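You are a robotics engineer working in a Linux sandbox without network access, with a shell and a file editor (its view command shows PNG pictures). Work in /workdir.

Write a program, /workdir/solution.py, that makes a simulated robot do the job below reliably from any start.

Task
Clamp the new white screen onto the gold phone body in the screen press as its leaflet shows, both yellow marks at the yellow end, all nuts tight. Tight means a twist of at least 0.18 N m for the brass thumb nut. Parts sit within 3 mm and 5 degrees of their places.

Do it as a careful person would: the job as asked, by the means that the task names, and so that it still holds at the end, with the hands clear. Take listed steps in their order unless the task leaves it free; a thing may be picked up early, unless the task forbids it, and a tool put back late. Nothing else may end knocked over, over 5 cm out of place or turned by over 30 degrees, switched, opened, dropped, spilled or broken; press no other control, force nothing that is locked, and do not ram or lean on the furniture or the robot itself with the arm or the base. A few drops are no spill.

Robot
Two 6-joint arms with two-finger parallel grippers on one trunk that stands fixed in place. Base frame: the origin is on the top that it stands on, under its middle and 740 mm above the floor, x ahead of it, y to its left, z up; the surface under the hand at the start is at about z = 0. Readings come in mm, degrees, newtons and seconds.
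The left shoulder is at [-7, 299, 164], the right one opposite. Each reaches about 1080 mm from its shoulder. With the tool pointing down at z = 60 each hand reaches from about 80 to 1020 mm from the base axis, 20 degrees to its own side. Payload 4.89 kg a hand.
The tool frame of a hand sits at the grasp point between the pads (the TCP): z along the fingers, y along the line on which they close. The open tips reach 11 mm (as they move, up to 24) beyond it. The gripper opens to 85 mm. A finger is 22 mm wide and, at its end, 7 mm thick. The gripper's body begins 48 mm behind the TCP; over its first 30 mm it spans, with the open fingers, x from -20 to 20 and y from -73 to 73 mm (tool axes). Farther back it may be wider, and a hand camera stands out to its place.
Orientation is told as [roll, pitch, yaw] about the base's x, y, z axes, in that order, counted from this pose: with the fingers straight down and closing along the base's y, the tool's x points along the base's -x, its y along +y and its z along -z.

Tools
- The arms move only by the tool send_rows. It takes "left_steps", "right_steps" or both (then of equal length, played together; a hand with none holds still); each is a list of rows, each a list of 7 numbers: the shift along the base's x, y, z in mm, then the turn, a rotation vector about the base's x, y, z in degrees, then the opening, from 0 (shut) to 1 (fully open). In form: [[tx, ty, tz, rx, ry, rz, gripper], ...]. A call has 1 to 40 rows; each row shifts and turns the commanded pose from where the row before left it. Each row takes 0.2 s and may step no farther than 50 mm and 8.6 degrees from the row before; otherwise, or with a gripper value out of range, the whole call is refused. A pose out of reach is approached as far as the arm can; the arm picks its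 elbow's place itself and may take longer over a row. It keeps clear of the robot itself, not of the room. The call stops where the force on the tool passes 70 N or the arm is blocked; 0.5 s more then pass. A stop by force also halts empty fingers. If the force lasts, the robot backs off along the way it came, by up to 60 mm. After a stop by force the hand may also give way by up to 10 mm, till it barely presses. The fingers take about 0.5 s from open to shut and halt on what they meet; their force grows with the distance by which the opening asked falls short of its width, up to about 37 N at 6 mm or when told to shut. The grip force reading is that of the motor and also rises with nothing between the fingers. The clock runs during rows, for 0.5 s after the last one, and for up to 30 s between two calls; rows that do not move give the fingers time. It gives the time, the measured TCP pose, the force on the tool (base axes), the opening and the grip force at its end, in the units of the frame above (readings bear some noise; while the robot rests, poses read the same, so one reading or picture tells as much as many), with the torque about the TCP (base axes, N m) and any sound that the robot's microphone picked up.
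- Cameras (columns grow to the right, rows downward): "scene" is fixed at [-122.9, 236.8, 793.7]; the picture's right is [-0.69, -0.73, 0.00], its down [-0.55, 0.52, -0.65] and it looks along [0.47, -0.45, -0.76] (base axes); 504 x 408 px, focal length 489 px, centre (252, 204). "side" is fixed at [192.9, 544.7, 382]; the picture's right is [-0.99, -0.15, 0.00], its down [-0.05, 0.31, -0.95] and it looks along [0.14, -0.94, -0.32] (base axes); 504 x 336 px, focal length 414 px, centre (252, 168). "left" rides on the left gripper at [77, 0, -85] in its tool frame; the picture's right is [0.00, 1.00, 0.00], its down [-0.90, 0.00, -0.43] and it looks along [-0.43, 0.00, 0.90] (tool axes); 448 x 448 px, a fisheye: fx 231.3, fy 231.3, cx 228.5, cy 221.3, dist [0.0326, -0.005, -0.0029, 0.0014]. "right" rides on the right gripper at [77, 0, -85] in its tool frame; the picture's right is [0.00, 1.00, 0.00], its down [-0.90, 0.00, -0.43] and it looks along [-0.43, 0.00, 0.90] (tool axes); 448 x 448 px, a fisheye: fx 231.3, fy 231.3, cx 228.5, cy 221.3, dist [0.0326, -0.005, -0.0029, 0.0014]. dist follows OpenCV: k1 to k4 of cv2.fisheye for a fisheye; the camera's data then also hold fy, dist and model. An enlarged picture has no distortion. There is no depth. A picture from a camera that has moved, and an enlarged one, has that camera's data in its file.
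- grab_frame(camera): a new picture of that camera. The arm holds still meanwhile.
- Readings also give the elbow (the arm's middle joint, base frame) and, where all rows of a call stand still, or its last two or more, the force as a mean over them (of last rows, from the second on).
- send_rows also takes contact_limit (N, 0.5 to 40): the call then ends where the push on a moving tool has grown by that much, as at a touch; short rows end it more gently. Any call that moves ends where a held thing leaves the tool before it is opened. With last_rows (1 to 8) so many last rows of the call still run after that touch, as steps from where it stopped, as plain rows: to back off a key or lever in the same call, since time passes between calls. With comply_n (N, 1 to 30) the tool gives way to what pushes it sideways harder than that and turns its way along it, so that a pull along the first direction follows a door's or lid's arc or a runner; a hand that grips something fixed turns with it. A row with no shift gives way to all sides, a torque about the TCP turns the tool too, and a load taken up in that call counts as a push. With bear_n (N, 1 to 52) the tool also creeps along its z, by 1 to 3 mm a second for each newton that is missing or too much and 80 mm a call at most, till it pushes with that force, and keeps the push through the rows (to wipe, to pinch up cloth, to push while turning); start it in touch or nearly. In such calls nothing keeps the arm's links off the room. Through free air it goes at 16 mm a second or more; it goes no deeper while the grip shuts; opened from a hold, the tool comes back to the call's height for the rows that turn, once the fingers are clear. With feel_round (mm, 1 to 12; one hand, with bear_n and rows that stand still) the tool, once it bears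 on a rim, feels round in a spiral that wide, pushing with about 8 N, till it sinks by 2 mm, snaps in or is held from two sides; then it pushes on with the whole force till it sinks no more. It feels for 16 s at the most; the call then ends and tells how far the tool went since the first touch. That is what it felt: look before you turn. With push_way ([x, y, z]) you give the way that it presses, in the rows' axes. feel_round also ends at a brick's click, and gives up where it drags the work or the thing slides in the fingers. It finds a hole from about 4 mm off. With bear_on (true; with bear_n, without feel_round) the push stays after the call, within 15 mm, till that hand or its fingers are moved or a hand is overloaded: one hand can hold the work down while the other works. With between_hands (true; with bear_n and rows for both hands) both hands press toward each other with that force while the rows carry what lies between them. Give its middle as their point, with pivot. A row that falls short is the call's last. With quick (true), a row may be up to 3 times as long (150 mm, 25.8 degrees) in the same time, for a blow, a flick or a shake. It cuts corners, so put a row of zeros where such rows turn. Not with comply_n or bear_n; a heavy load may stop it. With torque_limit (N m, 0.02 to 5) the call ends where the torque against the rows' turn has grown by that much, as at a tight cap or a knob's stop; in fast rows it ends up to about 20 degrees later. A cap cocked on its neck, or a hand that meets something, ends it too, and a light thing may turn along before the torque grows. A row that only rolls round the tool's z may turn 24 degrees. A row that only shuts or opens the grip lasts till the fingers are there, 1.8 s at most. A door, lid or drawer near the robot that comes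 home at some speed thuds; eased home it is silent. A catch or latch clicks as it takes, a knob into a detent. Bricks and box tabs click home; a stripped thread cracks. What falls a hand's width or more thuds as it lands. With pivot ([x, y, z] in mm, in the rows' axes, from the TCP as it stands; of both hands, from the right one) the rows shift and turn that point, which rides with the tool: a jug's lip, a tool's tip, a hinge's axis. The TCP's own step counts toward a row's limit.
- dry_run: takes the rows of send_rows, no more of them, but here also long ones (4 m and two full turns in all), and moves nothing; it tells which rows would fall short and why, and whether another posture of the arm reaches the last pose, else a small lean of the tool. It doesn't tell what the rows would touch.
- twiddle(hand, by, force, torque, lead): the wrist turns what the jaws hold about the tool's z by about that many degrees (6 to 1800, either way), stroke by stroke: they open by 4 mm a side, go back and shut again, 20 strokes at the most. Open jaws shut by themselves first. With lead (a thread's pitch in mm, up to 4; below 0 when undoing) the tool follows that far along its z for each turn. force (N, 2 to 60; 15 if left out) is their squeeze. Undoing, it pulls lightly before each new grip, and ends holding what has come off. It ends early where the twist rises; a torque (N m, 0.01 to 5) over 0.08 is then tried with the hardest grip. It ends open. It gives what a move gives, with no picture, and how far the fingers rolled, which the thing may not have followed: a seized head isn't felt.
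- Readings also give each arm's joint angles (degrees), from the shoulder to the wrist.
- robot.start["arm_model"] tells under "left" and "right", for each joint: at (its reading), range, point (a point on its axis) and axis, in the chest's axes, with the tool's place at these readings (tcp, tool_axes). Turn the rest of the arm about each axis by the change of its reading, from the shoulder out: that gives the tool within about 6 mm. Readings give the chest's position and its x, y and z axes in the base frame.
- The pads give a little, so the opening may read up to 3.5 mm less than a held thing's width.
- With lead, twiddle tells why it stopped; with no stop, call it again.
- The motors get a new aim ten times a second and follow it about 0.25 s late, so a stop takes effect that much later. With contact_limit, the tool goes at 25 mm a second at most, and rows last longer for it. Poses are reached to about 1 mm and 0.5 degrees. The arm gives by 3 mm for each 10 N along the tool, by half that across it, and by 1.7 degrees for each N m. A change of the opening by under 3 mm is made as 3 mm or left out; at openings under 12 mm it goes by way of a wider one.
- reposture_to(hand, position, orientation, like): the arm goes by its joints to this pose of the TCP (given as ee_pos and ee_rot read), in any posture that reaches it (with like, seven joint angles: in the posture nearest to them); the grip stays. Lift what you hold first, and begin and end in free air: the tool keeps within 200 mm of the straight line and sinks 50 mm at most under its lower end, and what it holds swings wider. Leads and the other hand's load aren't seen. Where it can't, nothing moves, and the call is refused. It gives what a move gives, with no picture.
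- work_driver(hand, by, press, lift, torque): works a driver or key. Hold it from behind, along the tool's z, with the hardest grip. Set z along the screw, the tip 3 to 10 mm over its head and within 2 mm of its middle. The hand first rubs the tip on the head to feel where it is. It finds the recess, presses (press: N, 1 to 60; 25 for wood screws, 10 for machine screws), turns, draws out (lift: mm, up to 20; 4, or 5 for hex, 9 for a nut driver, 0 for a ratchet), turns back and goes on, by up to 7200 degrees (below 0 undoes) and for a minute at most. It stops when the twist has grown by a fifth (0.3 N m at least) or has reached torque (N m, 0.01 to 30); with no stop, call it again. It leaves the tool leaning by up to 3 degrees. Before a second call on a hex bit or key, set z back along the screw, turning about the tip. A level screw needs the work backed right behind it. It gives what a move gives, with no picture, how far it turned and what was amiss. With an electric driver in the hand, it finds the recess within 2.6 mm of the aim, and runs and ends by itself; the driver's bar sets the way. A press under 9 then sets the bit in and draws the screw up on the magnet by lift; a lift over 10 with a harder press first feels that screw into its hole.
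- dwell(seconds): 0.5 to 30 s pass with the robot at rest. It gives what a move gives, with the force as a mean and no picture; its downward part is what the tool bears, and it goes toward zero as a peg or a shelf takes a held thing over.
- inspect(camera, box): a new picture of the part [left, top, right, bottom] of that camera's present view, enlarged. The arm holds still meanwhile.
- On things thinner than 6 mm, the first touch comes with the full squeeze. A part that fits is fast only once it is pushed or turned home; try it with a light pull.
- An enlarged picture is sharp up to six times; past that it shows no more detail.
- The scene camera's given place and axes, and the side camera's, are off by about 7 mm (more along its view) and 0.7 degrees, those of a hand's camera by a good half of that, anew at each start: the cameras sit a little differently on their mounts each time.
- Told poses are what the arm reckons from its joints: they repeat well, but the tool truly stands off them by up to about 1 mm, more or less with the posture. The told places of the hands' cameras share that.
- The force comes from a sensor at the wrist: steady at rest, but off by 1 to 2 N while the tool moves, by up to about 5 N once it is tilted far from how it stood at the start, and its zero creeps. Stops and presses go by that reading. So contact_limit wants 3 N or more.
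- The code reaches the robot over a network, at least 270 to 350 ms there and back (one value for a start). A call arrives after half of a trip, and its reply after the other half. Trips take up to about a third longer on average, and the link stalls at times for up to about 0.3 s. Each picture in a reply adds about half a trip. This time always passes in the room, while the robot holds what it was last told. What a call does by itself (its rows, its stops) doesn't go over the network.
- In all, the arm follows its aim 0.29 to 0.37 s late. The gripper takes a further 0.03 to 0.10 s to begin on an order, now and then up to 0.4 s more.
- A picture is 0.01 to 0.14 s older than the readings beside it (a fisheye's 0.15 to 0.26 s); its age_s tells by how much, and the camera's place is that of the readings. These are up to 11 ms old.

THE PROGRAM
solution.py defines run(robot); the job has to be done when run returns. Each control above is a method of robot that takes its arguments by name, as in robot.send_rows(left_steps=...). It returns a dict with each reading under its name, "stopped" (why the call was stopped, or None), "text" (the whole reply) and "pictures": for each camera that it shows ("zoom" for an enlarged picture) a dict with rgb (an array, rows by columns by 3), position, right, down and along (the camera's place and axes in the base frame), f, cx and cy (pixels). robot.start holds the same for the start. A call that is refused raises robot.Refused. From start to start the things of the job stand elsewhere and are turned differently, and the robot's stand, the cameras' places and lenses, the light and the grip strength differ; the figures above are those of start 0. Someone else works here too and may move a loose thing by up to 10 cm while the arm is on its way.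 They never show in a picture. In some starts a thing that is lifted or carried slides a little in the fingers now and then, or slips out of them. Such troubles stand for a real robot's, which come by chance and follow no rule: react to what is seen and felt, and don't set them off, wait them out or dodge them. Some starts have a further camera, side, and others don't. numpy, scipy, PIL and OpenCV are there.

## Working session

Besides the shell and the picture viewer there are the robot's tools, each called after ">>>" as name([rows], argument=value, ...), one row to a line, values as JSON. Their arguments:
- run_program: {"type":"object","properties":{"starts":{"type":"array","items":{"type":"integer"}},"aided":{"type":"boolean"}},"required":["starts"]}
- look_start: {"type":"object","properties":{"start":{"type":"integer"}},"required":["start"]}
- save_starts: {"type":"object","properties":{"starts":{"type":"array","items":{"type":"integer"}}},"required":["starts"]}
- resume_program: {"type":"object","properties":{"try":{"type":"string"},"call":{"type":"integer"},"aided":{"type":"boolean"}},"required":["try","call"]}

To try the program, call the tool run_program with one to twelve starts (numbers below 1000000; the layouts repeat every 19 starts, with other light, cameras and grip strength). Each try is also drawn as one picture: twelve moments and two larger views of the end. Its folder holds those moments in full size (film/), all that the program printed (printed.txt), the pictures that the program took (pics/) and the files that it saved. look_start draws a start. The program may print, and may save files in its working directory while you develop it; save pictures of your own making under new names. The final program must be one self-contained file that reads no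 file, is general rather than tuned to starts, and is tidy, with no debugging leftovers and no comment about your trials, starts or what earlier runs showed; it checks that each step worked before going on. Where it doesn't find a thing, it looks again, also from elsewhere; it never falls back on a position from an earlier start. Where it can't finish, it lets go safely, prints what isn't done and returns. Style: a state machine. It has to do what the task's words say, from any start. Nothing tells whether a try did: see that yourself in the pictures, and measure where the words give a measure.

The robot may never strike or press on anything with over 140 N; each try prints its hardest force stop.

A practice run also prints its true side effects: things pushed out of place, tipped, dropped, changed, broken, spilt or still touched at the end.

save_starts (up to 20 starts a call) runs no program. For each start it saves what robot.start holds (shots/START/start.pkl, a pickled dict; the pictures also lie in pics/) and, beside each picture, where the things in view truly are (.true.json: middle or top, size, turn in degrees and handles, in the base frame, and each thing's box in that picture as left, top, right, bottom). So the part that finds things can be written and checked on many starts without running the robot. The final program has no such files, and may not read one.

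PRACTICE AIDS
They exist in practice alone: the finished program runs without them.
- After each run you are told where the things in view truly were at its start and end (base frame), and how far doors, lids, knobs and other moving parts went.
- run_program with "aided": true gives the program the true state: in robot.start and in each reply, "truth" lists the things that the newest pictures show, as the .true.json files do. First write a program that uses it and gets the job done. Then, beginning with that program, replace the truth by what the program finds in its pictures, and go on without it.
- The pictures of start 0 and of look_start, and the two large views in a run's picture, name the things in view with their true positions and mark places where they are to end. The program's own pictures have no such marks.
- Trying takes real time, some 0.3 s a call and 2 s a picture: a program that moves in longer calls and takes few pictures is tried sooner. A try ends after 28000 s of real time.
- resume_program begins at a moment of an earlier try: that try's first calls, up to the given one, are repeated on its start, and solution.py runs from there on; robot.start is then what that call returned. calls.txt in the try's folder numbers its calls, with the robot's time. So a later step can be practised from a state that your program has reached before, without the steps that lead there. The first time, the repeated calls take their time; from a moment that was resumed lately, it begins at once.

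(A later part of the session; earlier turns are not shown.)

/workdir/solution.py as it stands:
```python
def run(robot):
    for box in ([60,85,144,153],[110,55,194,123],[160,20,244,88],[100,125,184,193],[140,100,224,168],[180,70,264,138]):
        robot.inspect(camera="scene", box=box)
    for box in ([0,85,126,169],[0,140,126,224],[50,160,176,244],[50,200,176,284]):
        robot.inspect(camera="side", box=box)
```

View /workdir/pics/m.png

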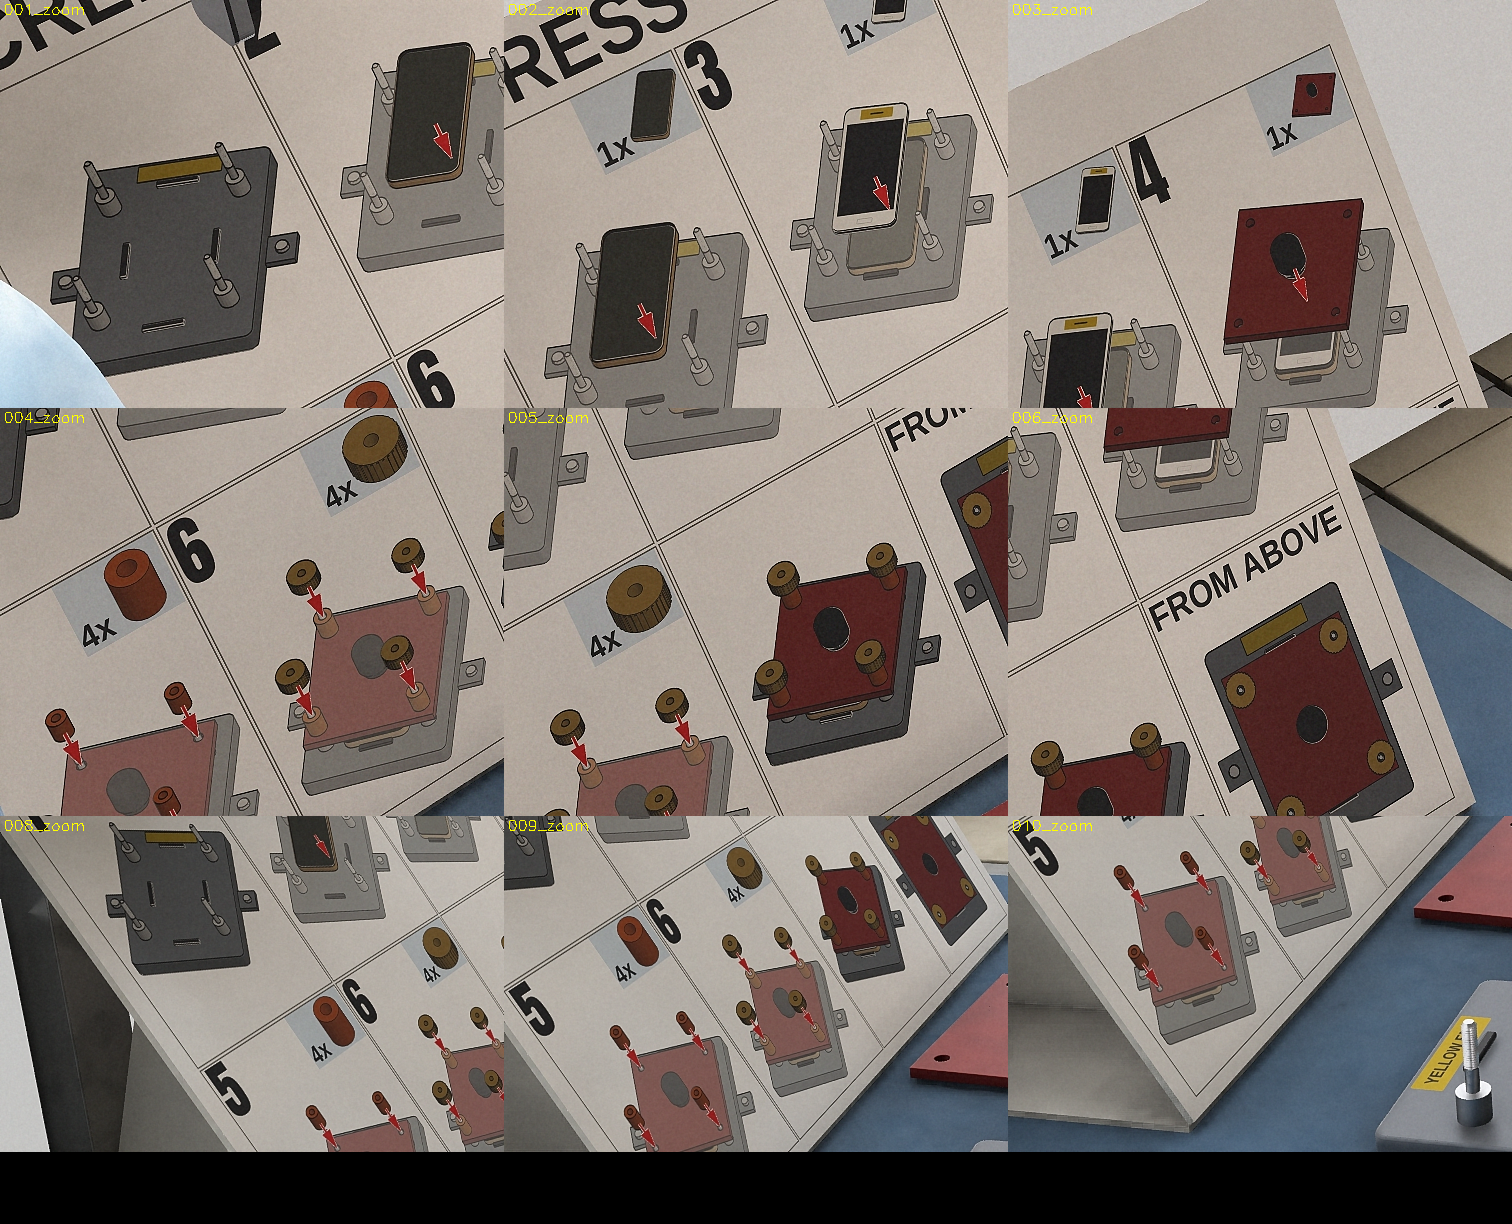

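View /workdir/pics/lay0.png

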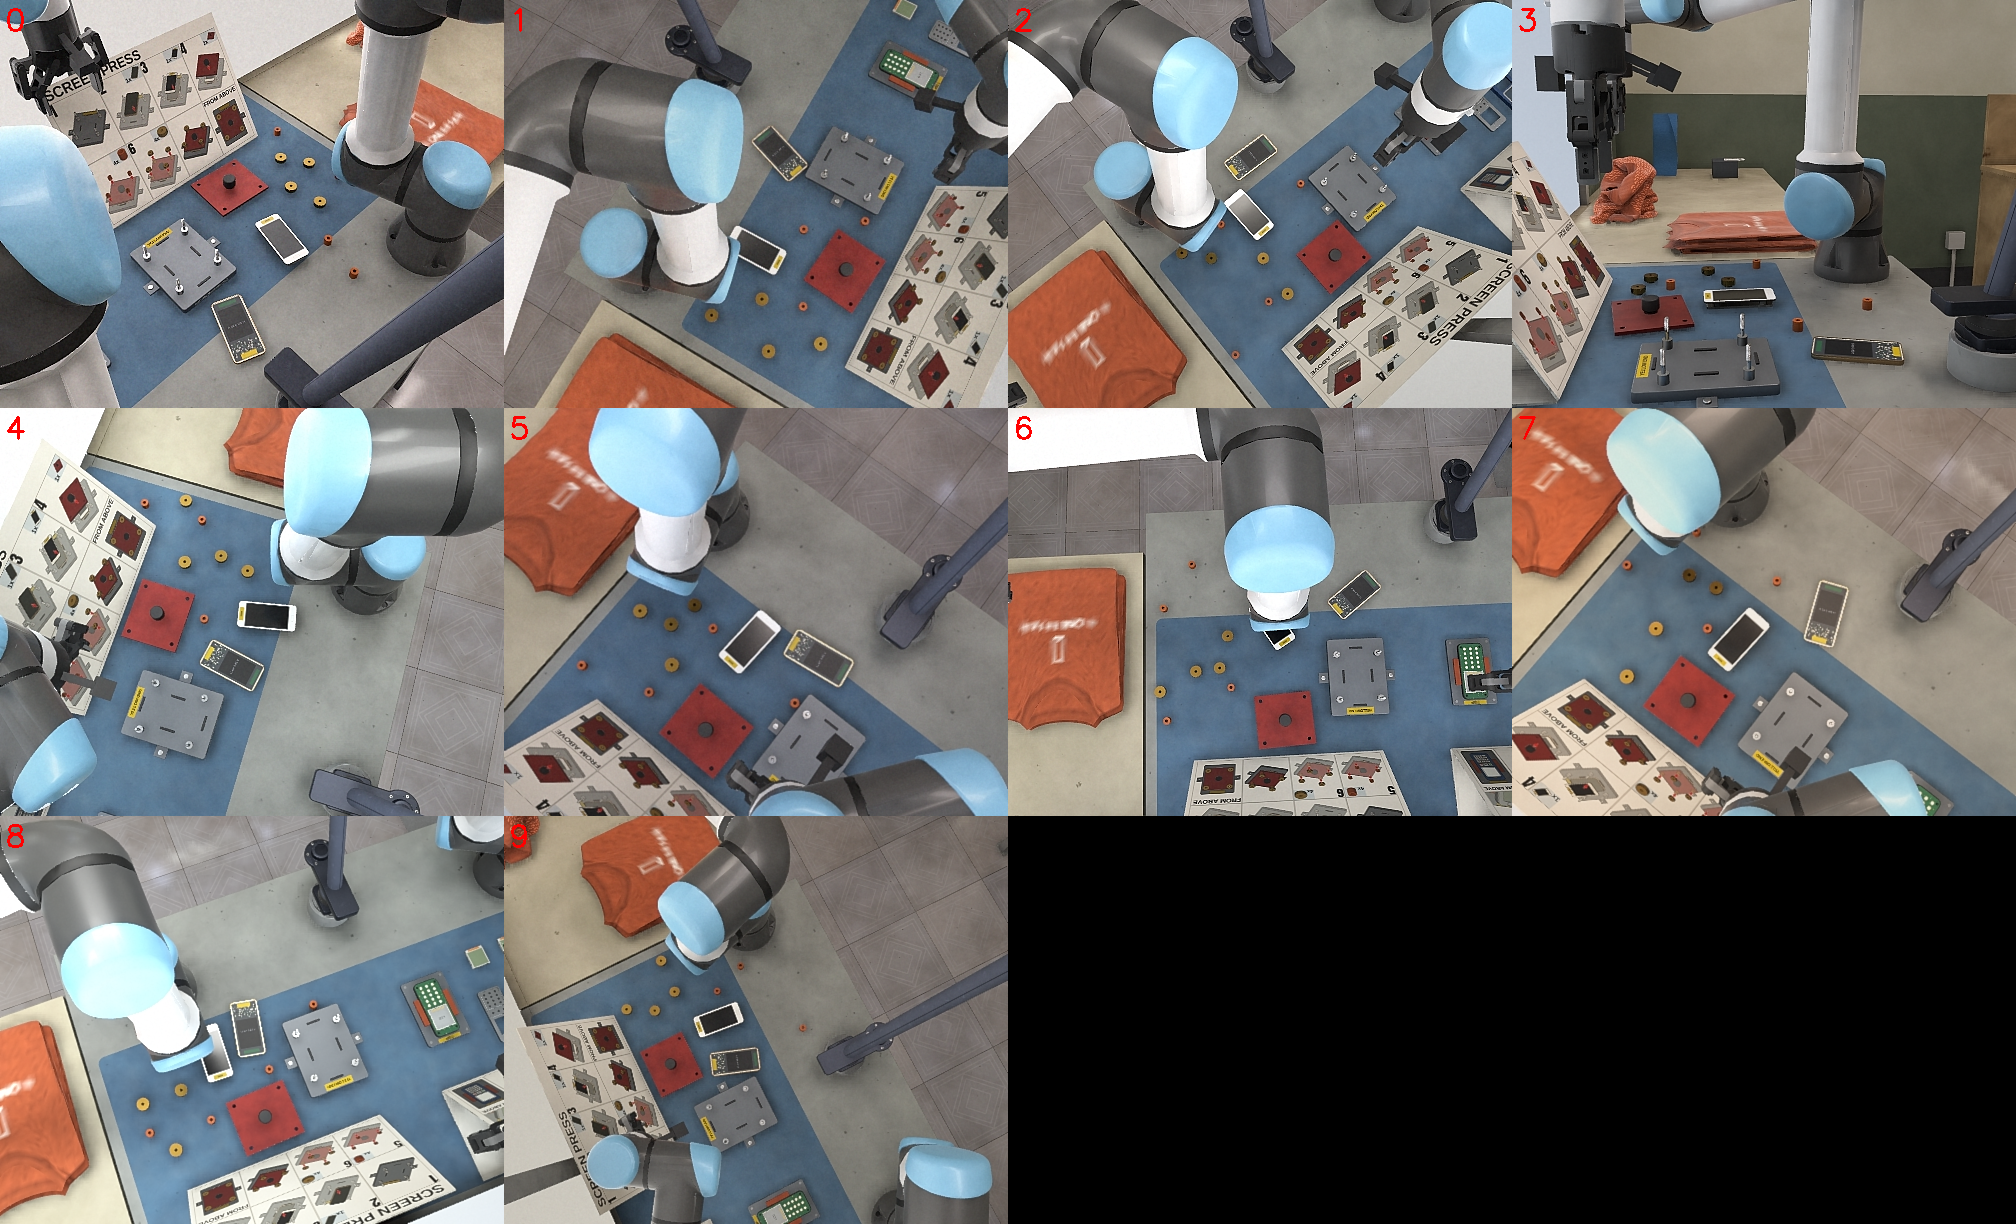

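View /workdir/pics/lay1.png

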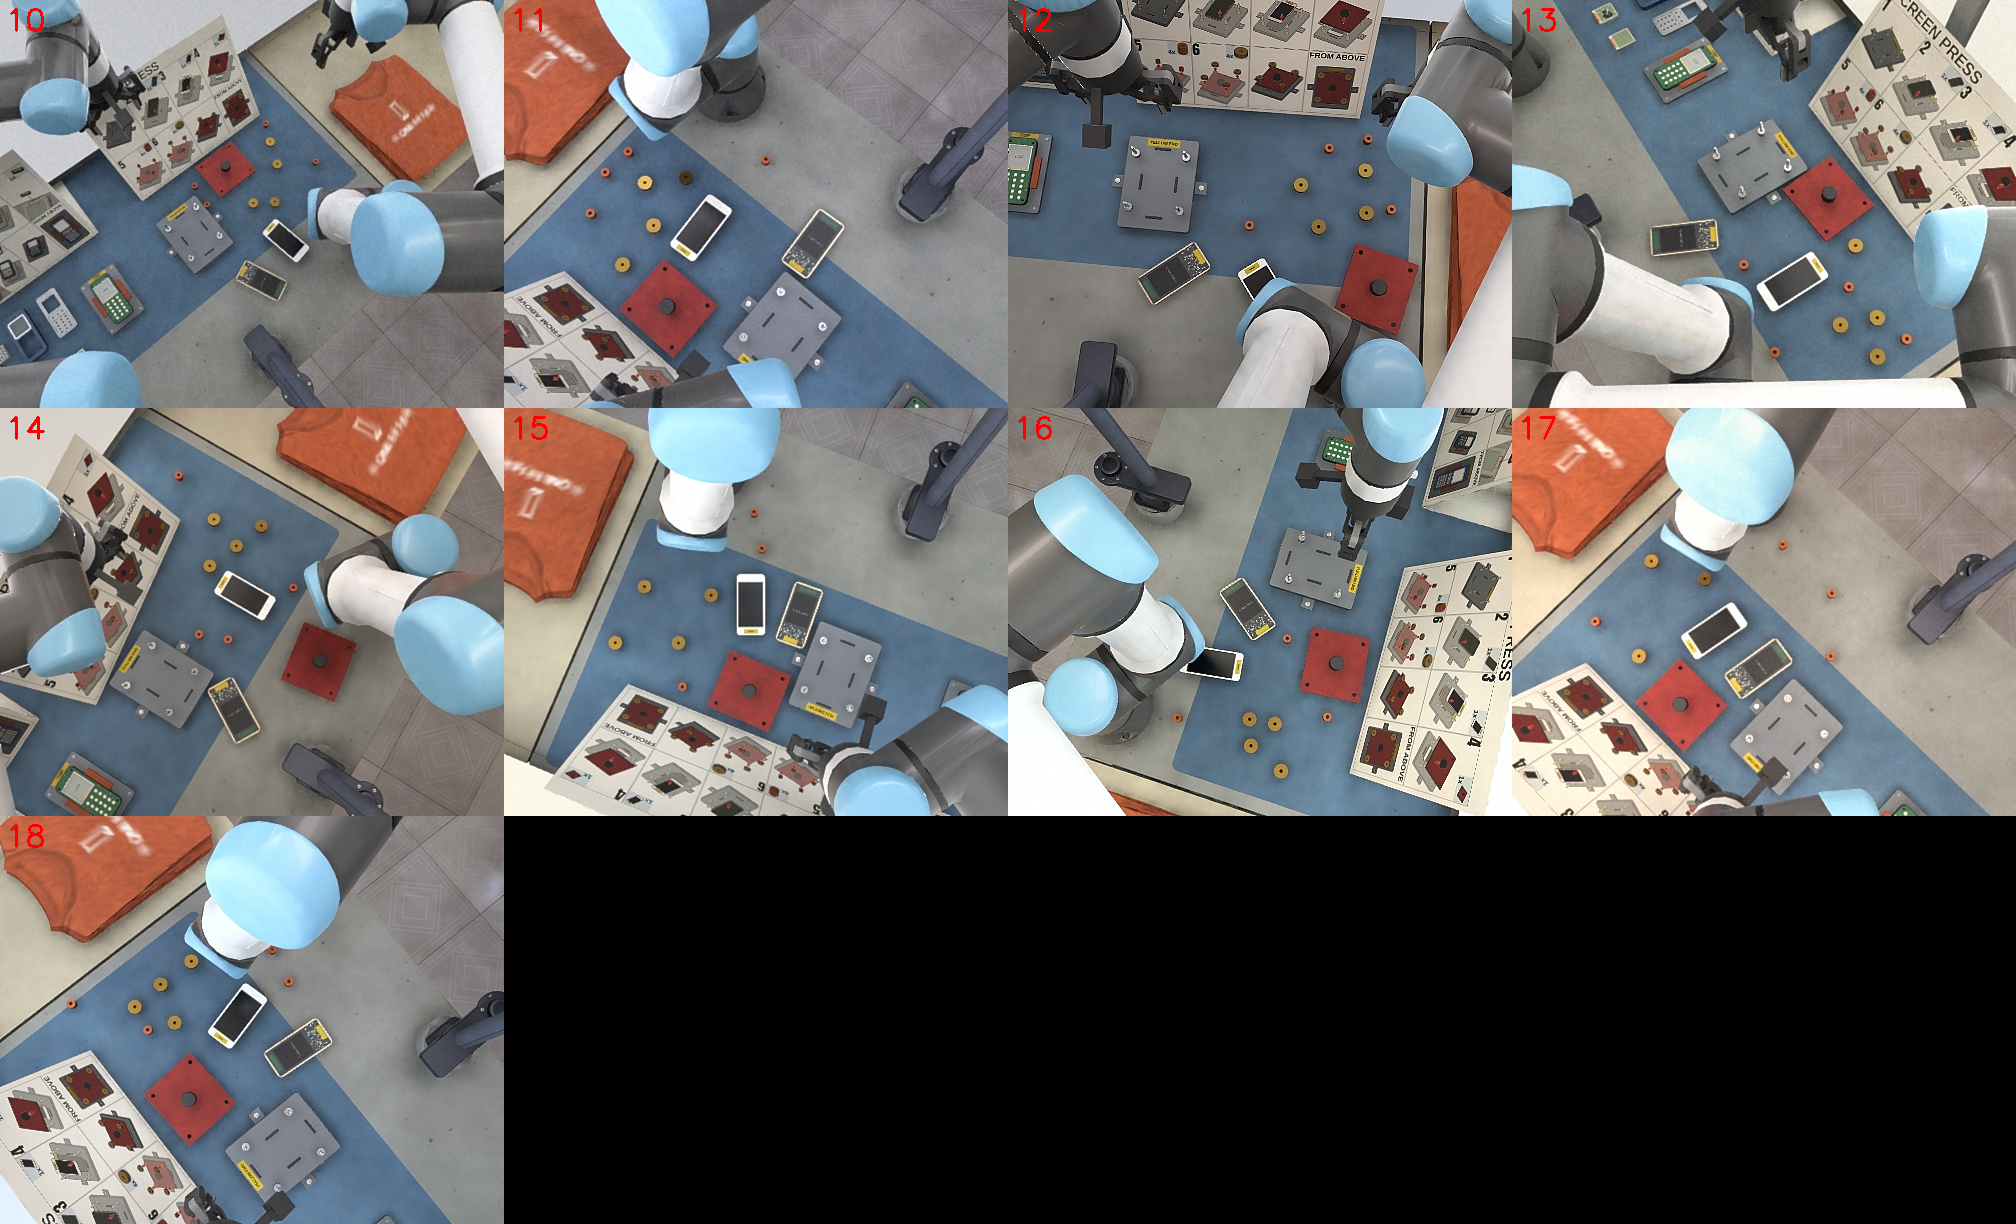

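```bash
cd /workdir; cat > /tmp/a.py <<'EOF'
import pickle, numpy as np
for s in range(19):
    d=pickle.load(open(f'shots/{s}/start.pkl','rb'))
    m=d['arm_model']
    print(s,m['left']['point'][0],m['right']['point'][0],d['left_joint angles'],d['right_joint angles'], m['right']['range'][0], m['right']['range'][6], [ (k,round(p['f']),p['rgb'].shape[:2]) for k,p in d['pictures'].items()])
    #print(d['pictures']['right'].keys())
print({k:v for k,v in d['pictures']['right'].items() if k!='rgb'})
print({k:v for k,v in d['pictures']['left'].items() if k!='rgb'})
def R(e):
    from scipy.spatial.transform import Rotation as Ro
    return Ro.from_euler('xyz',e,degrees=True).as_matrix()@np.diag([-1,1,-1])
for s in range(19):
    d=pickle.load(open(f'shots/{s}/start.pkl','rb'))
    for h in ('left','right'):
        p=d['pictures'][h]; Rt=R(d[h+'_ee_rot'])
        print(s,h,np.round(Rt.T@(p['position']-np.array(d[h+'_ee_pos'])),1),np.round(Rt.T@p['along'],3),p['f'],p['fy'],p['cx'],p['cy'],p['dist'],end=' | ')
    print()
EOF
python3 /tmp/a.py
```

```text
0 [60.0, 420.0, 0.0] [60.0, -420.0, 0.0] [28.9, 21.3, 0.0, 70.4, 91.7, 90.1, 29.0] [-76.0, -14.1, 0.0, 99.0, 84.9, 89.9, -75.9] [-170.0, 170.0] [-175.0, 175.0] [('scene', 489, (408, 504)), ('right', 231, (448, 448)), ('left', 231, (448, 448)), ('side', 414, (336, 504))]
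1 [60.0, 420.0, 0.0] [60.0, -420.0, 0.0] [34.4, 14.4, 0.0, 83.7, 98.1, 89.9, 34.5] [-74.0, -11.6, 0.0, 102.6, 91.2, 90.1, -74.1] [-170.0, 170.0] [-175.0, 175.0] [('scene', 530, (408, 504)), ('right', 231, (448, 448)), ('left', 231, (448, 448)), ('side', 439, (336, 504))]
2 [60.0, 420.0, 0.0] [60.0, -420.0, 0.0] [41.1, 7.9, 0.0, 78.6, 86.5, 90.0, 41.1] [-73.4, -10.4, 0.0, 97.0, 86.7, 90.0, -73.4] [-170.0, 170.0] [-175.0, 175.0] [('scene', 474, (408, 504)), ('right', 231, (448, 448)), ('left', 231, (448, 448)), ('side', 462, (336, 504))]
3 [60.0, 420.0, 0.0] [60.0, -420.0, 0.0] [34.0, 14.2, 0.0, 86.2, 100.3, 90.0, 33.9] [-35.0, -1.1, 0.0, 101.0, 100.0, 89.9, -35.0] [-170.0, 170.0] [-175.0, 175.0] [('scene', 548, (408, 504)), ('right', 231, (448, 448)), ('left', 231, (448, 448)), ('side', 450, (336, 504))]
4 [60.0, 420.0, 0.0] [60.0, -420.0, 0.0] [36.3, 16.4, 0.0, 80.2, 96.6, 90.0, 36.3] [-73.3, -10.4, 0.0, 103.4, 93.2, 90.0, -73.4] [-170.0, 170.0] [-175.0, 175.0] [('scene', 490, (408, 504)), ('right', 231, (448, 448)), ('left', 231, (448, 448)), ('side', 462, (336, 504))]
5 [60.0, 420.0, 0.0] [60.0, -420.0, 0.0] [37.9, 3.8, 0.0, 84.5, 88.3, 90.0, 37.9] [-73.0, -9.3, 0.0, 103.6, 94.2, 90.0, -73.0] [-170.0, 170.0] [-175.0, 175.0] [('scene', 559, (408, 504)), ('right', 231, (448, 448)), ('left', 231, (448, 448)), ('side', 455, (336, 504))]
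6 [60.0, 420.0, 0.0] [60.0, -420.0, 0.0] [42.3, 9.7, 0.0, 87.5, 97.1, 90.1, 42.4] [-88.5, 1.8, 0.0, 91.4, 93.1, 90.0, -88.5] [-170.0, 170.0] [-175.0, 175.0] [('scene', 464, (408, 504)), ('right', 231, (448, 448)), ('left', 231, (448, 448)), ('side', 462, (336, 504))]
7 [60.0, 420.0, 0.0] [60.0, -420.0, 0.0] [35.1, 15.0, 0.0, 81.8, 96.9, 90.0, 35.1] [-97.7, -18.8, 0.0, 105.8, 87.0, 90.0, -97.7] [-170.0, 170.0] [-175.0, 175.0] [('scene', 560, (408, 504)), ('right', 231, (448, 448)), ('left', 231, (448, 448)), ('side', 462, (336, 504))]
8 [60.0, 420.0, 0.0] [60.0, -420.0, 0.0] [28.5, 20.8, 0.0, 65.2, 86.0, 90.0, 28.5] [-88.4, 1.9, 0.0, 96.4, 98.5, 89.9, -88.5] [-170.0, 170.0] [-175.0, 175.0] [('scene', 560, (408, 504)), ('right', 231, (448, 448)), ('left', 231, (448, 448)), ('side', 462, (336, 504))]
9 [60.0, 420.0, 0.0] [60.0, -420.0, 0.0] [33.1, 12.6, 0.0, 83.8, 96.4, 90.0, 33.1] [-74.1, -11.6, 0.0, 106.0, 94.6, 90.0, -74.0] [-170.0, 170.0] [-175.0, 175.0] [('scene', 560, (408, 504)), ('right', 231, (448, 448)), ('left', 231, (448, 448)), ('side', 462, (336, 504))]
10 [60.0, 420.0, 0.0] [60.0, -420.0, 0.0] [32.2, 25.4, 0.0, 62.2, 87.7, 90.0, 32.3] [-38.0, -21.1, 0.0, 115.5, 94.5, 90.0, -37.9] [-170.0, 170.0] [-175.0, 175.0] [('scene', 380, (408, 504)), ('right', 231, (448, 448)), ('left', 231, (448, 448)), ('side', 414, (336, 504))]
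11 [60.0, 420.0, 0.0] [60.0, -420.0, 0.0] [35.3, 29.2, 0.0, 62.9, 92.1, 90.0, 35.3] [-97.8, -18.2, 0.0, 117.0, 98.8, 90.0, -97.8] [-170.0, 170.0] [-175.0, 175.0] [('scene', 560, (408, 504)), ('right', 231, (448, 448)), ('left', 231, (448, 448)), ('side', 427, (336, 504))]
12 [60.0, 420.0, 0.0] [60.0, -420.0, 0.0] [41.9, 8.9, 0.0, 83.5, 92.5, 90.0, 41.9] [-25.2, -23.6, 0.0, 116.4, 92.9, 90.0, -25.3] [-170.0, 170.0] [-175.0, 175.0] [('scene', 560, (408, 504)), ('right', 231, (448, 448)), ('left', 231, (448, 448)), ('side', 462, (336, 504))]
13 [60.0, 420.0, 0.0] [60.0, -420.0, 0.0] [42.1, 9.1, 0.0, 78.4, 87.4, 90.0, 42.1] [-30.7, -18.8, 0.0, 110.6, 91.9, 90.0, -30.8] [-170.0, 170.0] [-175.0, 175.0] [('scene', 560, (408, 504)), ('right', 231, (448, 448)), ('left', 231, (448, 448)), ('side', 462, (336, 504))]
14 [60.0, 420.0, 0.0] [60.0, -420.0, 0.0] [39.1, 19.7, 0.0, 74.4, 94.1, 90.0, 39.2] [-34.9, -21.3, 0.0, 112.8, 91.6, 90.0, -34.9] [-170.0, 170.0] [-175.0, 175.0] [('scene', 516, (408, 504)), ('right', 231, (448, 448)), ('left', 231, (448, 448)), ('side', 462, (336, 504))]
15 [60.0, 420.0, 0.0] [60.0, -420.0, 0.0] [35.0, 14.9, 0.0, 80.8, 95.6, 90.0, 35.0] [-73.5, -9.9, 0.0, 108.5, 98.6, 90.0, -73.4] [-170.0, 170.0] [-175.0, 175.0] [('scene', 539, (408, 504)), ('right', 231, (448, 448)), ('left', 231, (448, 448)), ('side', 462, (336, 504))]
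16 [60.0, 420.0, 0.0] [60.0, -420.0, 0.0] [42.3, 9.5, 0.0, 84.9, 94.5, 90.0, 42.4] [-32.3, -1.5, 0.0, 93.2, 91.8, 90.0, -32.3] [-170.0, 170.0] [-175.0, 175.0] [('scene', 548, (408, 504)), ('right', 231, (448, 448)), ('left', 231, (448, 448)), ('side', 462, (336, 504))]
17 [60.0, 420.0, 0.0] [60.0, -420.0, 0.0] [36.0, 16.3, 0.0, 81.6, 97.8, 90.0, 36.0] [-75.3, -13.3, 0.0, 109.2, 96.0, 90.1, -75.3] [-170.0, 170.0] [-175.0, 175.0] [('scene', 560, (408, 504)), ('right', 231, (448, 448)), ('left', 231, (448, 448)), ('side', 462, (336, 504))]
18 [60.0, 420.0, 0.0] [60.0, -420.0, 0.0] [35.1, 15.4, 0.0, 83.7, 99.1, 90.1, 35.2] [-74.2, -11.4, 0.0, 108.0, 96.8, 90.0, -74.2] [-170.0, 170.0] [-175.0, 175.0] [('scene', 560, (408, 504)), ('right', 231, (448, 448)), ('left', 231, (448, 448)), ('side', 462, (336, 504))]
{'position': array([ 223.4, -774.6,  379.1]), 'right': array([-9.0e-04,  1.0e+00, -3.4e-03]), 'down': array([0.9024, 0.0023, 0.4308]), 'along': array([ 0.4308, -0.0027, -0.9024]), 'f': 231.3, 'cx': 228.5, 'cy': 221.3, 'fy': 231.3, 'dist': array([ 0.0326, -0.005 , -0.0029,  0.0014]), 'model': 'fisheye', 'age_s': 0.258}
{'position': array([396.7, -35.1, 354.5]), 'right': array([-1.1e-03,  1.0e+00, -4.0e-04]), 'down': array([0.9028, 0.0012, 0.4301]), 'along': array([ 4.301e-01,  1.000e-04, -9.028e-01]), 'f': 231.3, 'cx': 228.5, 'cy': 221.3, 'fy': 231.3, 'dist': array([ 0.0326, -0.005 , -0.0029,  0.0014]), 'model': 'fisheye', 'age_s': 0.176}
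0 left [ 76.9   0.4 -84.7] [-0.431 -0.     0.902] 231.3 231.3 228.5 221.3 [ 0.0326 -0.005  -0.0029  0.0014] | 0 right [ 76.9   1.4 -86.1] [-0.431 -0.001  0.903] 231.3 231.3 228.5 221.3 [ 0.0326 -0.005  -0.0029  0.0014] | 
1 left [ 76.6   0.7 -85.1] [-0.428 -0.003  0.904] 231.3 231.3 228.5 221.3 [ 0.0326 -0.005  -0.0029  0.0014] | 1 right [ 76.2   1.  -85.7] [-0.429 -0.002  0.903] 231.3 231.3 228.5 221.3 [ 0.0326 -0.005  -0.0029  0.0014] | 
2 left [ 77.1  -0.3 -84.7] [-0.431 -0.001  0.902] 231.3 231.3 228.5 221.3 [ 0.0326 -0.005  -0.0029  0.0014] | 2 right [ 78.   -0.7 -85.8] [-0.431  0.     0.902] 231.3 231.3 228.5 221.3 [ 0.0326 -0.005  -0.0029  0.0014] | 
3 left [ 76.7  -0.2 -84.8] [-0.431  0.     0.902] 231.3 231.3 228.5 221.3 [ 0.0326 -0.005  -0.0029  0.0014] | 3 right [ 76.3  -0.2 -85.7] [-0.43   0.     0.903] 231.3 231.3 228.5 221.3 [ 0.0326 -0.005  -0.0029  0.0014] | 
4 left [ 77.1   0.4 -85. ] [-0.43   0.     0.903] 231.3 231.3 228.5 221.3 [ 0.0326 -0.005  -0.0029  0.0014] | 4 right [ 77.1   1.  -85.5] [-0.431 -0.     0.903] 231.3 231.3 228.5 221.3 [ 0.0326 -0.005  -0.0029  0.0014] | 
5 left [ 77.6  -0.1 -85.2] [-0.43  -0.001  0.903] 231.3 231.3 228.5 221.3 [ 0.0326 -0.005  -0.0029  0.0014] | 5 right [ 78.    0.5 -86.1] [-0.43  -0.001  0.903] 231.3 231.3 228.5 221.3 [ 0.0326 -0.005  -0.0029  0.0014] | 
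6 left [ 77.2   0.2 -84.8] [-0.43  -0.001  0.903] 231.3 231.3 228.5 221.3 [ 0.0326 -0.005  -0.0029  0.0014] | 6 right [ 77.5   0.4 -85.5] [-0.43   0.     0.903] 231.3 231.3 228.5 221.3 [ 0.0326 -0.005  -0.0029  0.0014] | 
7 left [ 76.5  -0.5 -84.7] [-0.431 -0.     0.902] 231.3 231.3 228.5 221.3 [ 0.0326 -0.005  -0.0029  0.0014] | 7 right [ 76.6  -1.1 -85.9] [-0.43  -0.001  0.903] 231.3 231.3 228.5 221.3 [ 0.0326 -0.005  -0.0029  0.0014] | 
8 left [ 76.3  -0.5 -85. ] [-0.432 -0.001  0.902] 231.3 231.3 228.5 221.3 [ 0.0326 -0.005  -0.0029  0.0014] | 8 right [ 76.4  -1.2 -85.9] [-0.431 -0.001  0.902] 231.3 231.3 228.5 221.3 [ 0.0326 -0.005  -0.0029  0.0014] | 
9 left [ 76.5   0.3 -84.8] [-0.43   0.001  0.903] 231.3 231.3 228.5 221.3 [ 0.0326 -0.005  -0.0029  0.0014] | 9 right [ 76.5   0.7 -85.8] [-0.431  0.001  0.902] 231.3 231.3 228.5 221.3 [ 0.0326 -0.005  -0.0029  0.0014] | 
10 left [ 77.6  -0.2 -84.7] [-0.431  0.001  0.903] 231.3 231.3 228.5 221.3 [ 0.0326 -0.005  -0.0029  0.0014] | 10 right [ 77.7   0.2 -85.6] [-0.43   0.     0.903] 231.3 231.3 228.5 221.3 [ 0.0326 -0.005  -0.0029  0.0014] | 
11 left [ 76.5  -0.3 -84.8] [-0.43   0.001  0.903] 231.3 231.3 228.5 221.3 [ 0.0326 -0.005  -0.0029  0.0014] | 11 right [ 76.6  -1.1 -85.5] [-0.43   0.001  0.903] 231.3 231.3 228.5 221.3 [ 0.0326 -0.005  -0.0029  0.0014] | 
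12 left [ 77.2   0.1 -84.7] [-0.43   0.001  0.903] 231.3 231.3 228.5 221.3 [ 0.0326 -0.005  -0.0029  0.0014] | 12 right [ 77.8   0.5 -85.5] [-0.429  0.     0.903] 231.3 231.3 228.5 221.3 [ 0.0326 -0.005  -0.0029  0.0014] | 
13 left [ 77.3  -0.1 -84.7] [-0.429 -0.001  0.903] 231.3 231.3 228.5 221.3 [ 0.0326 -0.005  -0.0029  0.0014] | 13 right [ 77.5  -0.3 -85.4] [-0.43  -0.001  0.903] 231.3 231.3 228.5 221.3 [ 0.0326 -0.005  -0.0029  0.0014] | 
14 left [ 77.    0.1 -84.9] [-0.431 -0.001  0.902] 231.3 231.3 228.5 221.3 [ 0.0326 -0.005  -0.0029  0.0014] | 14 right [ 77.    0.7 -85.6] [-0.431 -0.002  0.902] 231.3 231.3 228.5 221.3 [ 0.0326 -0.005  -0.0029  0.0014] | 
15 left [ 75.9  -0.5 -84.8] [-0.43   0.002  0.903] 231.3 231.3 228.5 221.3 [ 0.0326 -0.005  -0.0029  0.0014] | 15 right [ 75.9  -0.5 -85.7] [-0.431  0.     0.902] 231.3 231.3 228.5 221.3 [ 0.0326 -0.005  -0.0029  0.0014] | 
16 left [ 77.1  -0.4 -84.8] [-0.429 -0.001  0.903] 231.3 231.3 228.5 221.3 [ 0.0326 -0.005  -0.0029  0.0014] | 16 right [ 77.6  -0.3 -85.2] [-0.43   0.     0.903] 231.3 231.3 228.5 221.3 [ 0.0326 -0.005  -0.0029  0.0014] | 
17 left [ 76.6  -0.4 -84.8] [-0.43  -0.001  0.903] 231.3 231.3 228.5 221.3 [ 0.0326 -0.005  -0.0029  0.0014] | 17 right [ 76.4  -0.7 -85.4] [-0.43  -0.002  0.903] 231.3 231.3 228.5 221.3 [ 0.0326 -0.005  -0.0029  0.0014] | 
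18 left [ 76.5  -0.5 -84.8] [-0.43   0.     0.903] 231.3 231.3 228.5 221.3 [ 0.0326 -0.005  -0.0029  0.0014] | 18 right [ 76.7  -1.  -85.5] [-0.429 -0.001  0.903] 231.3 231.3 228.5 221.3 [ 0.0326 -0.005  -0.0029  0.0014] | 
```

```bash
cd /workdir; cat > tools/xlib.py <<'EOF'
import numpy as np, pickle, time
from scipy.spatial.transform import Rotation as Ro
DOWN=np.diag([-1.,1,-1])
def Rz(a): return Ro.from_euler('z',a,degrees=True).as_matrix()
def toolR(e): return Ro.from_euler('xyz',e,degrees=True).as_matrix()@DOWN
class X:
    def __init__(s,robot):
        s.r=robot; s.last=dict(robot.start); s.log=[]
        s.g={h:min(1,robot.start[h+'_width']/85) for h in('left','right')}
    def call(s,name,**k):
        t=time.time()
        o=getattr(s.r,name)(**k)
        for a,b in o.items(): s.last[a]=b
        s.log.append((name,k,o))
        return o
    def pos(s,h): return np.array(s.last[h+'_ee_pos'],float)
    def R(s,h): return toolR(s.last[h+'_ee_rot'])
    def show(s,h,tag=''):
        l=s.last
        print(tag,'t',l['time'],l[h+'_ee_pos'],l[h+'_ee_rot'],'F',l[h+'_ft_force'],'T',l[h+'_wrist_torque'],'w',l[h+'_width'],l[h+'_grasp_force'],l[h+'_joint angles'],l['stopped'])
    def rows(s,h,p,e,g=None,step=40,n=None):
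        d=np.array(p,float)-s.pos(h); rv=Ro.from_matrix(toolR(e)@s.R(h).T).as_rotvec(degrees=True)
        if g is not None: s.g[h]=g
        n=n or int(max(1,np.ceil(np.linalg.norm(d)/step),np.ceil(np.linalg.norm(rv)/8.4)))
        return [[*map(float,d/n),*map(float,rv/n),float(s.g[h])]]*n
    def go(s,h,p,e=(0,0,0),g=None,step=40,n=None,**k):
        rows=s.rows(h,p,e,g,step,n)
        while rows:
            o=s.call('send_rows',**{h+'_steps':rows[:40]},**k); rows=rows[40:]
        s.show(h,'go %s'%np.round(p,1))
        return o
    def save(s): pickle.dump((s.r.start,s.log),open('log.pkl','wb'))
EOF
cat > /tmp/e.py <<'EOF'
def run(robot):
    x=X(robot)
    o=x.go('left',[450,300,350])
    print(o['text'],list(o['pictures']))
    x.go('right',[400,-450,300])
    x.go('right',[356,-60,250])
    x.call('grab_frame',camera='right')
    x.call('grab_frame',camera='scene')
    x.call('grab_frame',camera='side')
    for p,e in (([356,-60,130],0),([356,-60,130],90),([356,-60,130],170),([356,-60,130],-90)):
        if e==-90: x.go('right',p,[0,0,40])
        x.go('right',p,[0,0,e])
        o=x.call('grab_frame',camera='right')
        print(o['text'])
        o=x.call('inspect',camera='right',box=[128,110,328,310])
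        print(o['text'])
    x.call('inspect',camera='side',box=[100,80,370,320])
    x.call('inspect',camera='side',box=[350,150,504,336])
    x.call('inspect',camera='scene',box=[230,270,400,408])
    for t in ([165,-400,10],[76,-611,10],[153,-273,10],[137,-341,10],[99,-297,10],[219,-440,10],[247,-448,10],[58,-107,10]):
      for yaw in (0,180):
        d=np.array(t)-x.pos('right')
        o=x.call('dry_run',right_steps=[[0,0,100,0,0,90,1],[float(d[0]),float(d[1]),0,0,0,yaw,1],[0,0,float(d[2]-100),0,0,0,1]])
        print(t,yaw,o['text'])
    print(o.keys())
    x.save()
EOF
cat tools/xlib.py /tmp/e.py > solution.py
```

```text
(no output)
```

>>> run_program(starts=[0])

```text
start 0: the program ran to its end; ended at 37 s after 38 calls; force stops 0; side effects: none; picture: runs/004_start0/film.png
truly, at the start (base frame, mm): gold phone body middle [184.0, -25.0, 4.0], turned 69.0 degrees; new white screen middle [262.0, -216.0, 15.0], turned -102.0 degrees; red pressure plate middle [445.0, -241.0, 17.0], turned -3.0 degrees; orange buffer middle [113.0, -260.0, 8.0], turned 50.0 degrees; orange buffer middle [301.0, -443.0, 8.0], turned -139.0 degrees; orange buffer middle [499.0, -448.0, 8.0], turned -133.0 degrees; orange buffer middle [198.0, -284.0, 8.0], turned -59.0 degrees; brass thumb nut middle [275.0, -348.0, 7.0], turned 87.0 degrees; brass thumb nut middle [371.0, -421.0, 7.0], turned 67.0 degrees; brass thumb nut middle [348.0, -336.0, 7.0], turned 21.0 degrees; brass thumb nut middle [427.0, -385.0, 7.0], turned -118.0 degrees; screen press leaflet middle [619.0, -195.0, 133.0], turned -90.0 degrees; folded orange t-shirt middle [270.0, -712.0, 29.0], turned -89.0 degrees; folded orange t-shirt middle [277.0, -709.0, 9.0], turned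 -91.0 degrees; rear housing middle [356.0, 220.0, 14.0], turned -90.0 degrees; bar phone leaflet middle [620.0, 365.0, 133.0], turned -90.0 degrees
truly, at the end (base frame, mm): gold phone body middle [184.0, -25.0, 4.0], turned 69.0 degrees; new white screen middle [262.0, -216.0, 15.0], turned -102.0 degrees; red pressure plate middle [445.0, -241.0, 17.0], turned -3.0 degrees; orange buffer middle [113.0, -260.0, 8.0], turned 50.0 degrees; orange buffer middle [301.0, -443.0, 8.0], turned -139.0 degrees; orange buffer middle [499.0, -448.0, 8.0], turned -133.0 degrees; orange buffer middle [198.0, -284.0, 8.0], turned -59.0 degrees; brass thumb nut middle [275.0, -348.0, 7.0], turned 87.0 degrees; brass thumb nut middle [371.0, -421.0, 7.0], turned 67.0 degrees; brass thumb nut middle [348.0, -336.0, 7.0], turned 21.0 degrees; brass thumb nut middle [427.0, -385.0, 7.0], turned -118.0 degrees; screen rest middle [262.0, -216.0, 7.0], turned -102.0 degrees; screen press leaflet middle [619.0, -195.0, 133.0], turned -90.0 degrees; rear housing middle [356.0, 220.0, 14.0], turned -90.0 degrees; bar phone leaflet middle [620.0, 365.0, 133.0], turned -90.0 degrees; steel inner frame middle [416.0, 345.0, 4.0], turned -90.0 degrees
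uld fall short: row 2, 3 (row 2: the arm would meet the robot's body; short by 308.0 mm and 90.0 degrees; another posture of the arm reaches the last pose)
[153, -273, 10] 0 right hand would fall short: row 3 (row 3: the arm would meet the robot's body; short by 152.0 mm and 0.0 degrees; no clear posture reaches the last pose from here; it does with the tool turned by [-11.0, -11.0, 0.0] degrees about the base axes)
[153, -273, 10] 180 right hand would fall short: row 3 (row 3: the arm would meet the robot's body; short by 136.0 mm and 0.0 degrees; no clear posture reaches the last pose from here; it does with the tool turned by [-11.0, -11.0, 0.0] degrees about the base axes)
[137, -341, 10] 0 right hand would fall short: row 2, 3 (row 2: the arm would meet the robot's body; short by 45.0 mm and 0.0 degrees; no clear posture reaches the last pose from here)
[137, -341, 10] 180 right hand would fall short: row 2, 3 (row 2: joint 6 at its end (1 is at the shoulder); short by 39.0 mm and 19.0 degrees; no clear posture reaches the last pose from here)
[99, -297, 10] 0 right hand would fall short: row 2, 3 (row 2: the arm would meet the robot's body; short by 23.0 mm and 0.0 degrees; no clear posture reaches the last pose from here)
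[99, -297, 10] 180 right hand would fall short: row 2, 3 (row 2: the arm would meet the robot's body; short by 31.0 mm and 16.0 degrees; no clear posture reaches the last pose from here)
[219, -440, 10] 0 right hand would fall short: row 2, 3 (row 2: the arm would meet the robot's body; short by 55.0 mm and 0.0 degrees; no clear posture reaches the last pose from here; it does with the tool turned by [0.0, 30.0, 0.0] degrees about the base axes)
[219, -440, 10] 180 right hand would fall short: row 2, 3 (row 2: joint 6 at its end (1 is at the shoulder); short by 75.0 mm and 34.0 degrees; no clear posture reaches the last pose from here; it does with the tool turned by [-11.0, 11.0, 0.0] degrees about the base axes)
[247, -448, 10] 0 right hand would fall short: row 2, 3 (row 2: the arm would meet the robot's body; short by 39.0 mm and 0.0 degrees; another posture of the arm reaches the last pose)
[247, -448, 10] 180 right hand would fall short: row 2, 3 (row 2: joint 6 at its end (1 is at the shoulder); short by 73.0 mm and 33.0 degrees; another posture of the arm reaches the last pose)
[58, -107, 10] 0 every row is in reach
[58, -107, 10] 180 every row is in reach
dict_keys(['stopped', 'text', 'every row is in reach', 'pictures'])
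```

```bash
cd /workdir; d=$(ls -d runs/* | tail -1); ls $d $d/pics; cat $d/printed.txt
```

```text
runs/004_start0:
calls.txt
film
film.png
log.pkl
pics
printed.txt
solution.py

runs/004_start0/pics:
000_left.json
000_left.png
000_right.json
000_right.png
000_scene.json
000_scene.png
000_side.json
000_side.png
005_right.json
005_right.png
006_scene.json
006_scene.png
007_side.json
007_side.png
009_right.json
009_right.png
010_zoom.json
010_zoom.png
013_right.json
013_right.png
014_zoom.json
014_zoom.png
016_right.json
016_right.png
017_zoom.json
017_zoom.png
021_right.json
021_right.png
022_zoom.json
022_zoom.png
023_zoom.json
023_zoom.png
025_zoom.json
025_zoom.png
026_zoom.json
026_zoom.png
go [450 300 350] t 2.6 [449.6, 299.2, 350.0] [-0.1, 0.0, 0.1] F [-0.3, 0.1, 0.9] T [0.0, -0.06, 0.0] w 85.2 0.1 [-2.0, -14.5, 0.0, 102.1, 87.6, 89.9, -2.0] None
time: 2.6
left_ee_pos: [449.6, 299.2, 350.0]
left_ee_rot: [-0.1, 0.0, 0.1]
left_ft_force: [-0.3, 0.1, 0.9]
left_wrist_torque: [0.0, -0.06, 0.0]
left_width: 85.2
left_grasp_force: 0.1
left_joint angles: [-2.0, -14.5, 0.0, 102.1, 87.6, 89.9, -2.0]
left_elbow: [-46.0, 409.1, 574.8]
right_ee_pos: [284.0, -763.1, 368.5]
right_ee_rot: [0.1, -0.1, -0.1]
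right_ft_force: [-0.1, -0.3, 0.0]
right_wrist_torque: [0.05, -0.02, 0.01]
right_width: 85.2
right_grasp_force: 0.0
right_joint angles: [-76.0, -14.1, 0.0, 99.0, 84.9, 89.9, -75.9]
right_elbow: [41.9, -317.9, 575.9]
left joints allow a turn about the tool's z of: [170.0, -170.0]
chest position: [0.2, 0.1, 163.9]
chest axes: [[1.0, 0.0001, 0.0], [-0.0001, 1.0, 0.0], [0.0, 0.0, 1.0]] []
go [ 400 -450  300] t 5.4 [399.8, -449.9, 300.2] [-0.1, 0.1, -0.1] F [-0.4, 0.1, -0.1] T [0.0, -0.08, 0.0] w 85.2 0.1 [-28.1, -24.7, 0.0, 115.8, 91.1, 90.1, -27.9] None
go [356 -60 250] t 8.3 [355.9, -59.4, 250.8] [-0.2, 0.1, -0.1] F [-0.4, -0.1, 0.0] T [0.02, -0.07, 0.0] w 85.2 0.0 [34.0, -4.4, 0.0, 108.4, 103.8, 90.1, 34.1] None
go [356 -60 130] t 11.6 [356.2, -60.8, 129.9] [0.2, 0.0, -0.1] F [-0.1, 0.2, 0.0] T [-0.02, -0.01, 0.01] w 85.2 0.0 [33.7, 2.5, 0.0, 121.1, 123.7, 89.8, 33.8] None
taken
1.95 times; it has an f, cx and cy of its own
go [356 -60 130] t 15.8 [356.1, -59.7, 129.7] [0.4, -0.3, 90.3] F [-0.6, -0.1, -0.1] T [0.01, -0.08, 0.0] w 85.2 0.0 [33.6, 2.7, 0.0, 120.8, 123.4, 89.6, -56.6] None
taken
1.95 times; it has an f, cx and cy of its own
go [356 -60 130] t 19.8 [356.1, -59.5, 129.6] [-0.2, -0.1, 169.8] F [0.0, 0.8, -0.3] T [-0.12, 0.0, -0.01] w 85.2 0.1 [33.8, 2.7, 0.0, 120.9, 123.7, 89.8, -136.0] None
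taken
1.95 times; it has an f, cx and cy of its own
go [356 -60 130] t 24.9 [356.1, -59.6, 129.4] [-0.3, 0.0, 40.1] F [-0.3, 0.6, 0.2] T [-0.08, -0.03, 0.02] w 85.2 0.0 [34.0, 2.8, 0.0, 120.9, 123.7, 90.3, -6.0] None
go [356 -60 130] t 29.1 [356.4, -59.5, 129.0] [0.1, 0.0, -89.8] F [-0.2, 0.2, -0.2] T [-0.03, -0.02, 0.0] w 85.2 0.1 [33.9, 2.8, 0.0, 120.9, 123.8, 90.0, 123.7] None
taken
1.95 times; it has an f, cx and cy of its own
[165, -400, 10] 0 right hand would fall short: row 2, 3 (row 2: the arm would meet the robot's body; short by 70.0 mm and 0.0 degrees; no clear posture reaches the last pose from here)
[165, -400, 10] 180 right hand would fall short: row 2, 3 (row 2: joint 6 at its end (1 is at the shoulder); short by 68.0 mm and 31.0 degrees; no clear posture reaches the last pose from here)
[76, -611, 10] 0 right hand would fall short: row 2, 3 (row 2: the arm would meet the robot's body; short by 292.0 mm and 0.0 degrees; another posture of the arm reaches the last pose)
[76, -611, 10] 180 right hand would fall short: row 2, 3 (row 2: the arm would meet the robot's body; short by 308.0 mm and 90.0 degrees; another posture of the arm reaches the last pose)
[153, -273, 10] 0 right hand would fall short: row 3 (row 3: the arm would meet the robot's body; short by 152.0 mm and 0.0 degrees; no clear posture reaches the last pose from here; it does with the tool turned by [-11.0, -11.0, 0.0] degrees about the base axes)
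[153, -273, 10] 180 right hand would fall short: row 3 (row 3: the arm would meet the robot's body; short by 136.0 mm and 0.0 degrees; no clear posture reaches the last pose from here; it does with the tool turned by [-11.0, -11.0, 0.0] degrees about the base axes)
[137, -341, 10] 0 right hand would fall short: row 2, 3 (row 2: the arm would meet the robot's body; short by 45.0 mm and 0.0 degrees; no clear posture reaches the last pose from here)
[137, -341, 10] 180 right hand would fall short: row 2, 3 (row 2: joint 6 at its end (1 is at the shoulder); short by 39.0 mm and 19.0 degrees; no clear posture reaches the last pose from here)
[99, -297, 10] 0 right hand would fall short: row 2, 3 (row 2: the arm would meet the robot's body; short by 23.0 mm and 0.0 degrees; no clear posture reaches the last pose from here)
[99, -297, 10] 180 right hand would fall short: row 2, 3 (row 2: the arm would meet the robot's body; short by 31.0 mm and 16.0 degrees; no clear posture reaches the last pose from here)
[219, -440, 10] 0 right hand would fall short: row 2, 3 (row 2: the arm would meet the robot's body; short by 55.0 mm and 0.0 degrees; no clear posture reaches the last pose from here; it does with the tool turned by [0.0, 30.0, 0.0] degrees about the base axes)
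[219, -440, 10] 180 right hand would fall short: row 2, 3 (row 2: joint 6 at its end (1 is at the shoulder); short by 75.0 mm and 34.0 degrees; no clear posture reaches the last pose from here; it does with the tool turned by [-11.0, 11.0, 0.0] degrees about the base axes)
[247, -448, 10] 0 right hand would fall short: row 2, 3 (row 2: the arm would meet the robot's body; short by 39.0 mm and 0.0 degrees; another posture of the arm reaches the last pose)
[247, -448, 10] 180 right hand would fall short: row 2, 3 (row 2: joint 6 at its end (1 is at the shoulder); short by 73.0 mm and 33.0 degrees; another posture of the arm reaches the last pose)
[58, -107, 10] 0 every row is in reach
[58, -107, 10] 180 every row is in reach
dict_keys(['stopped', 'text', 'every row is in reach', 'pictures'])
```

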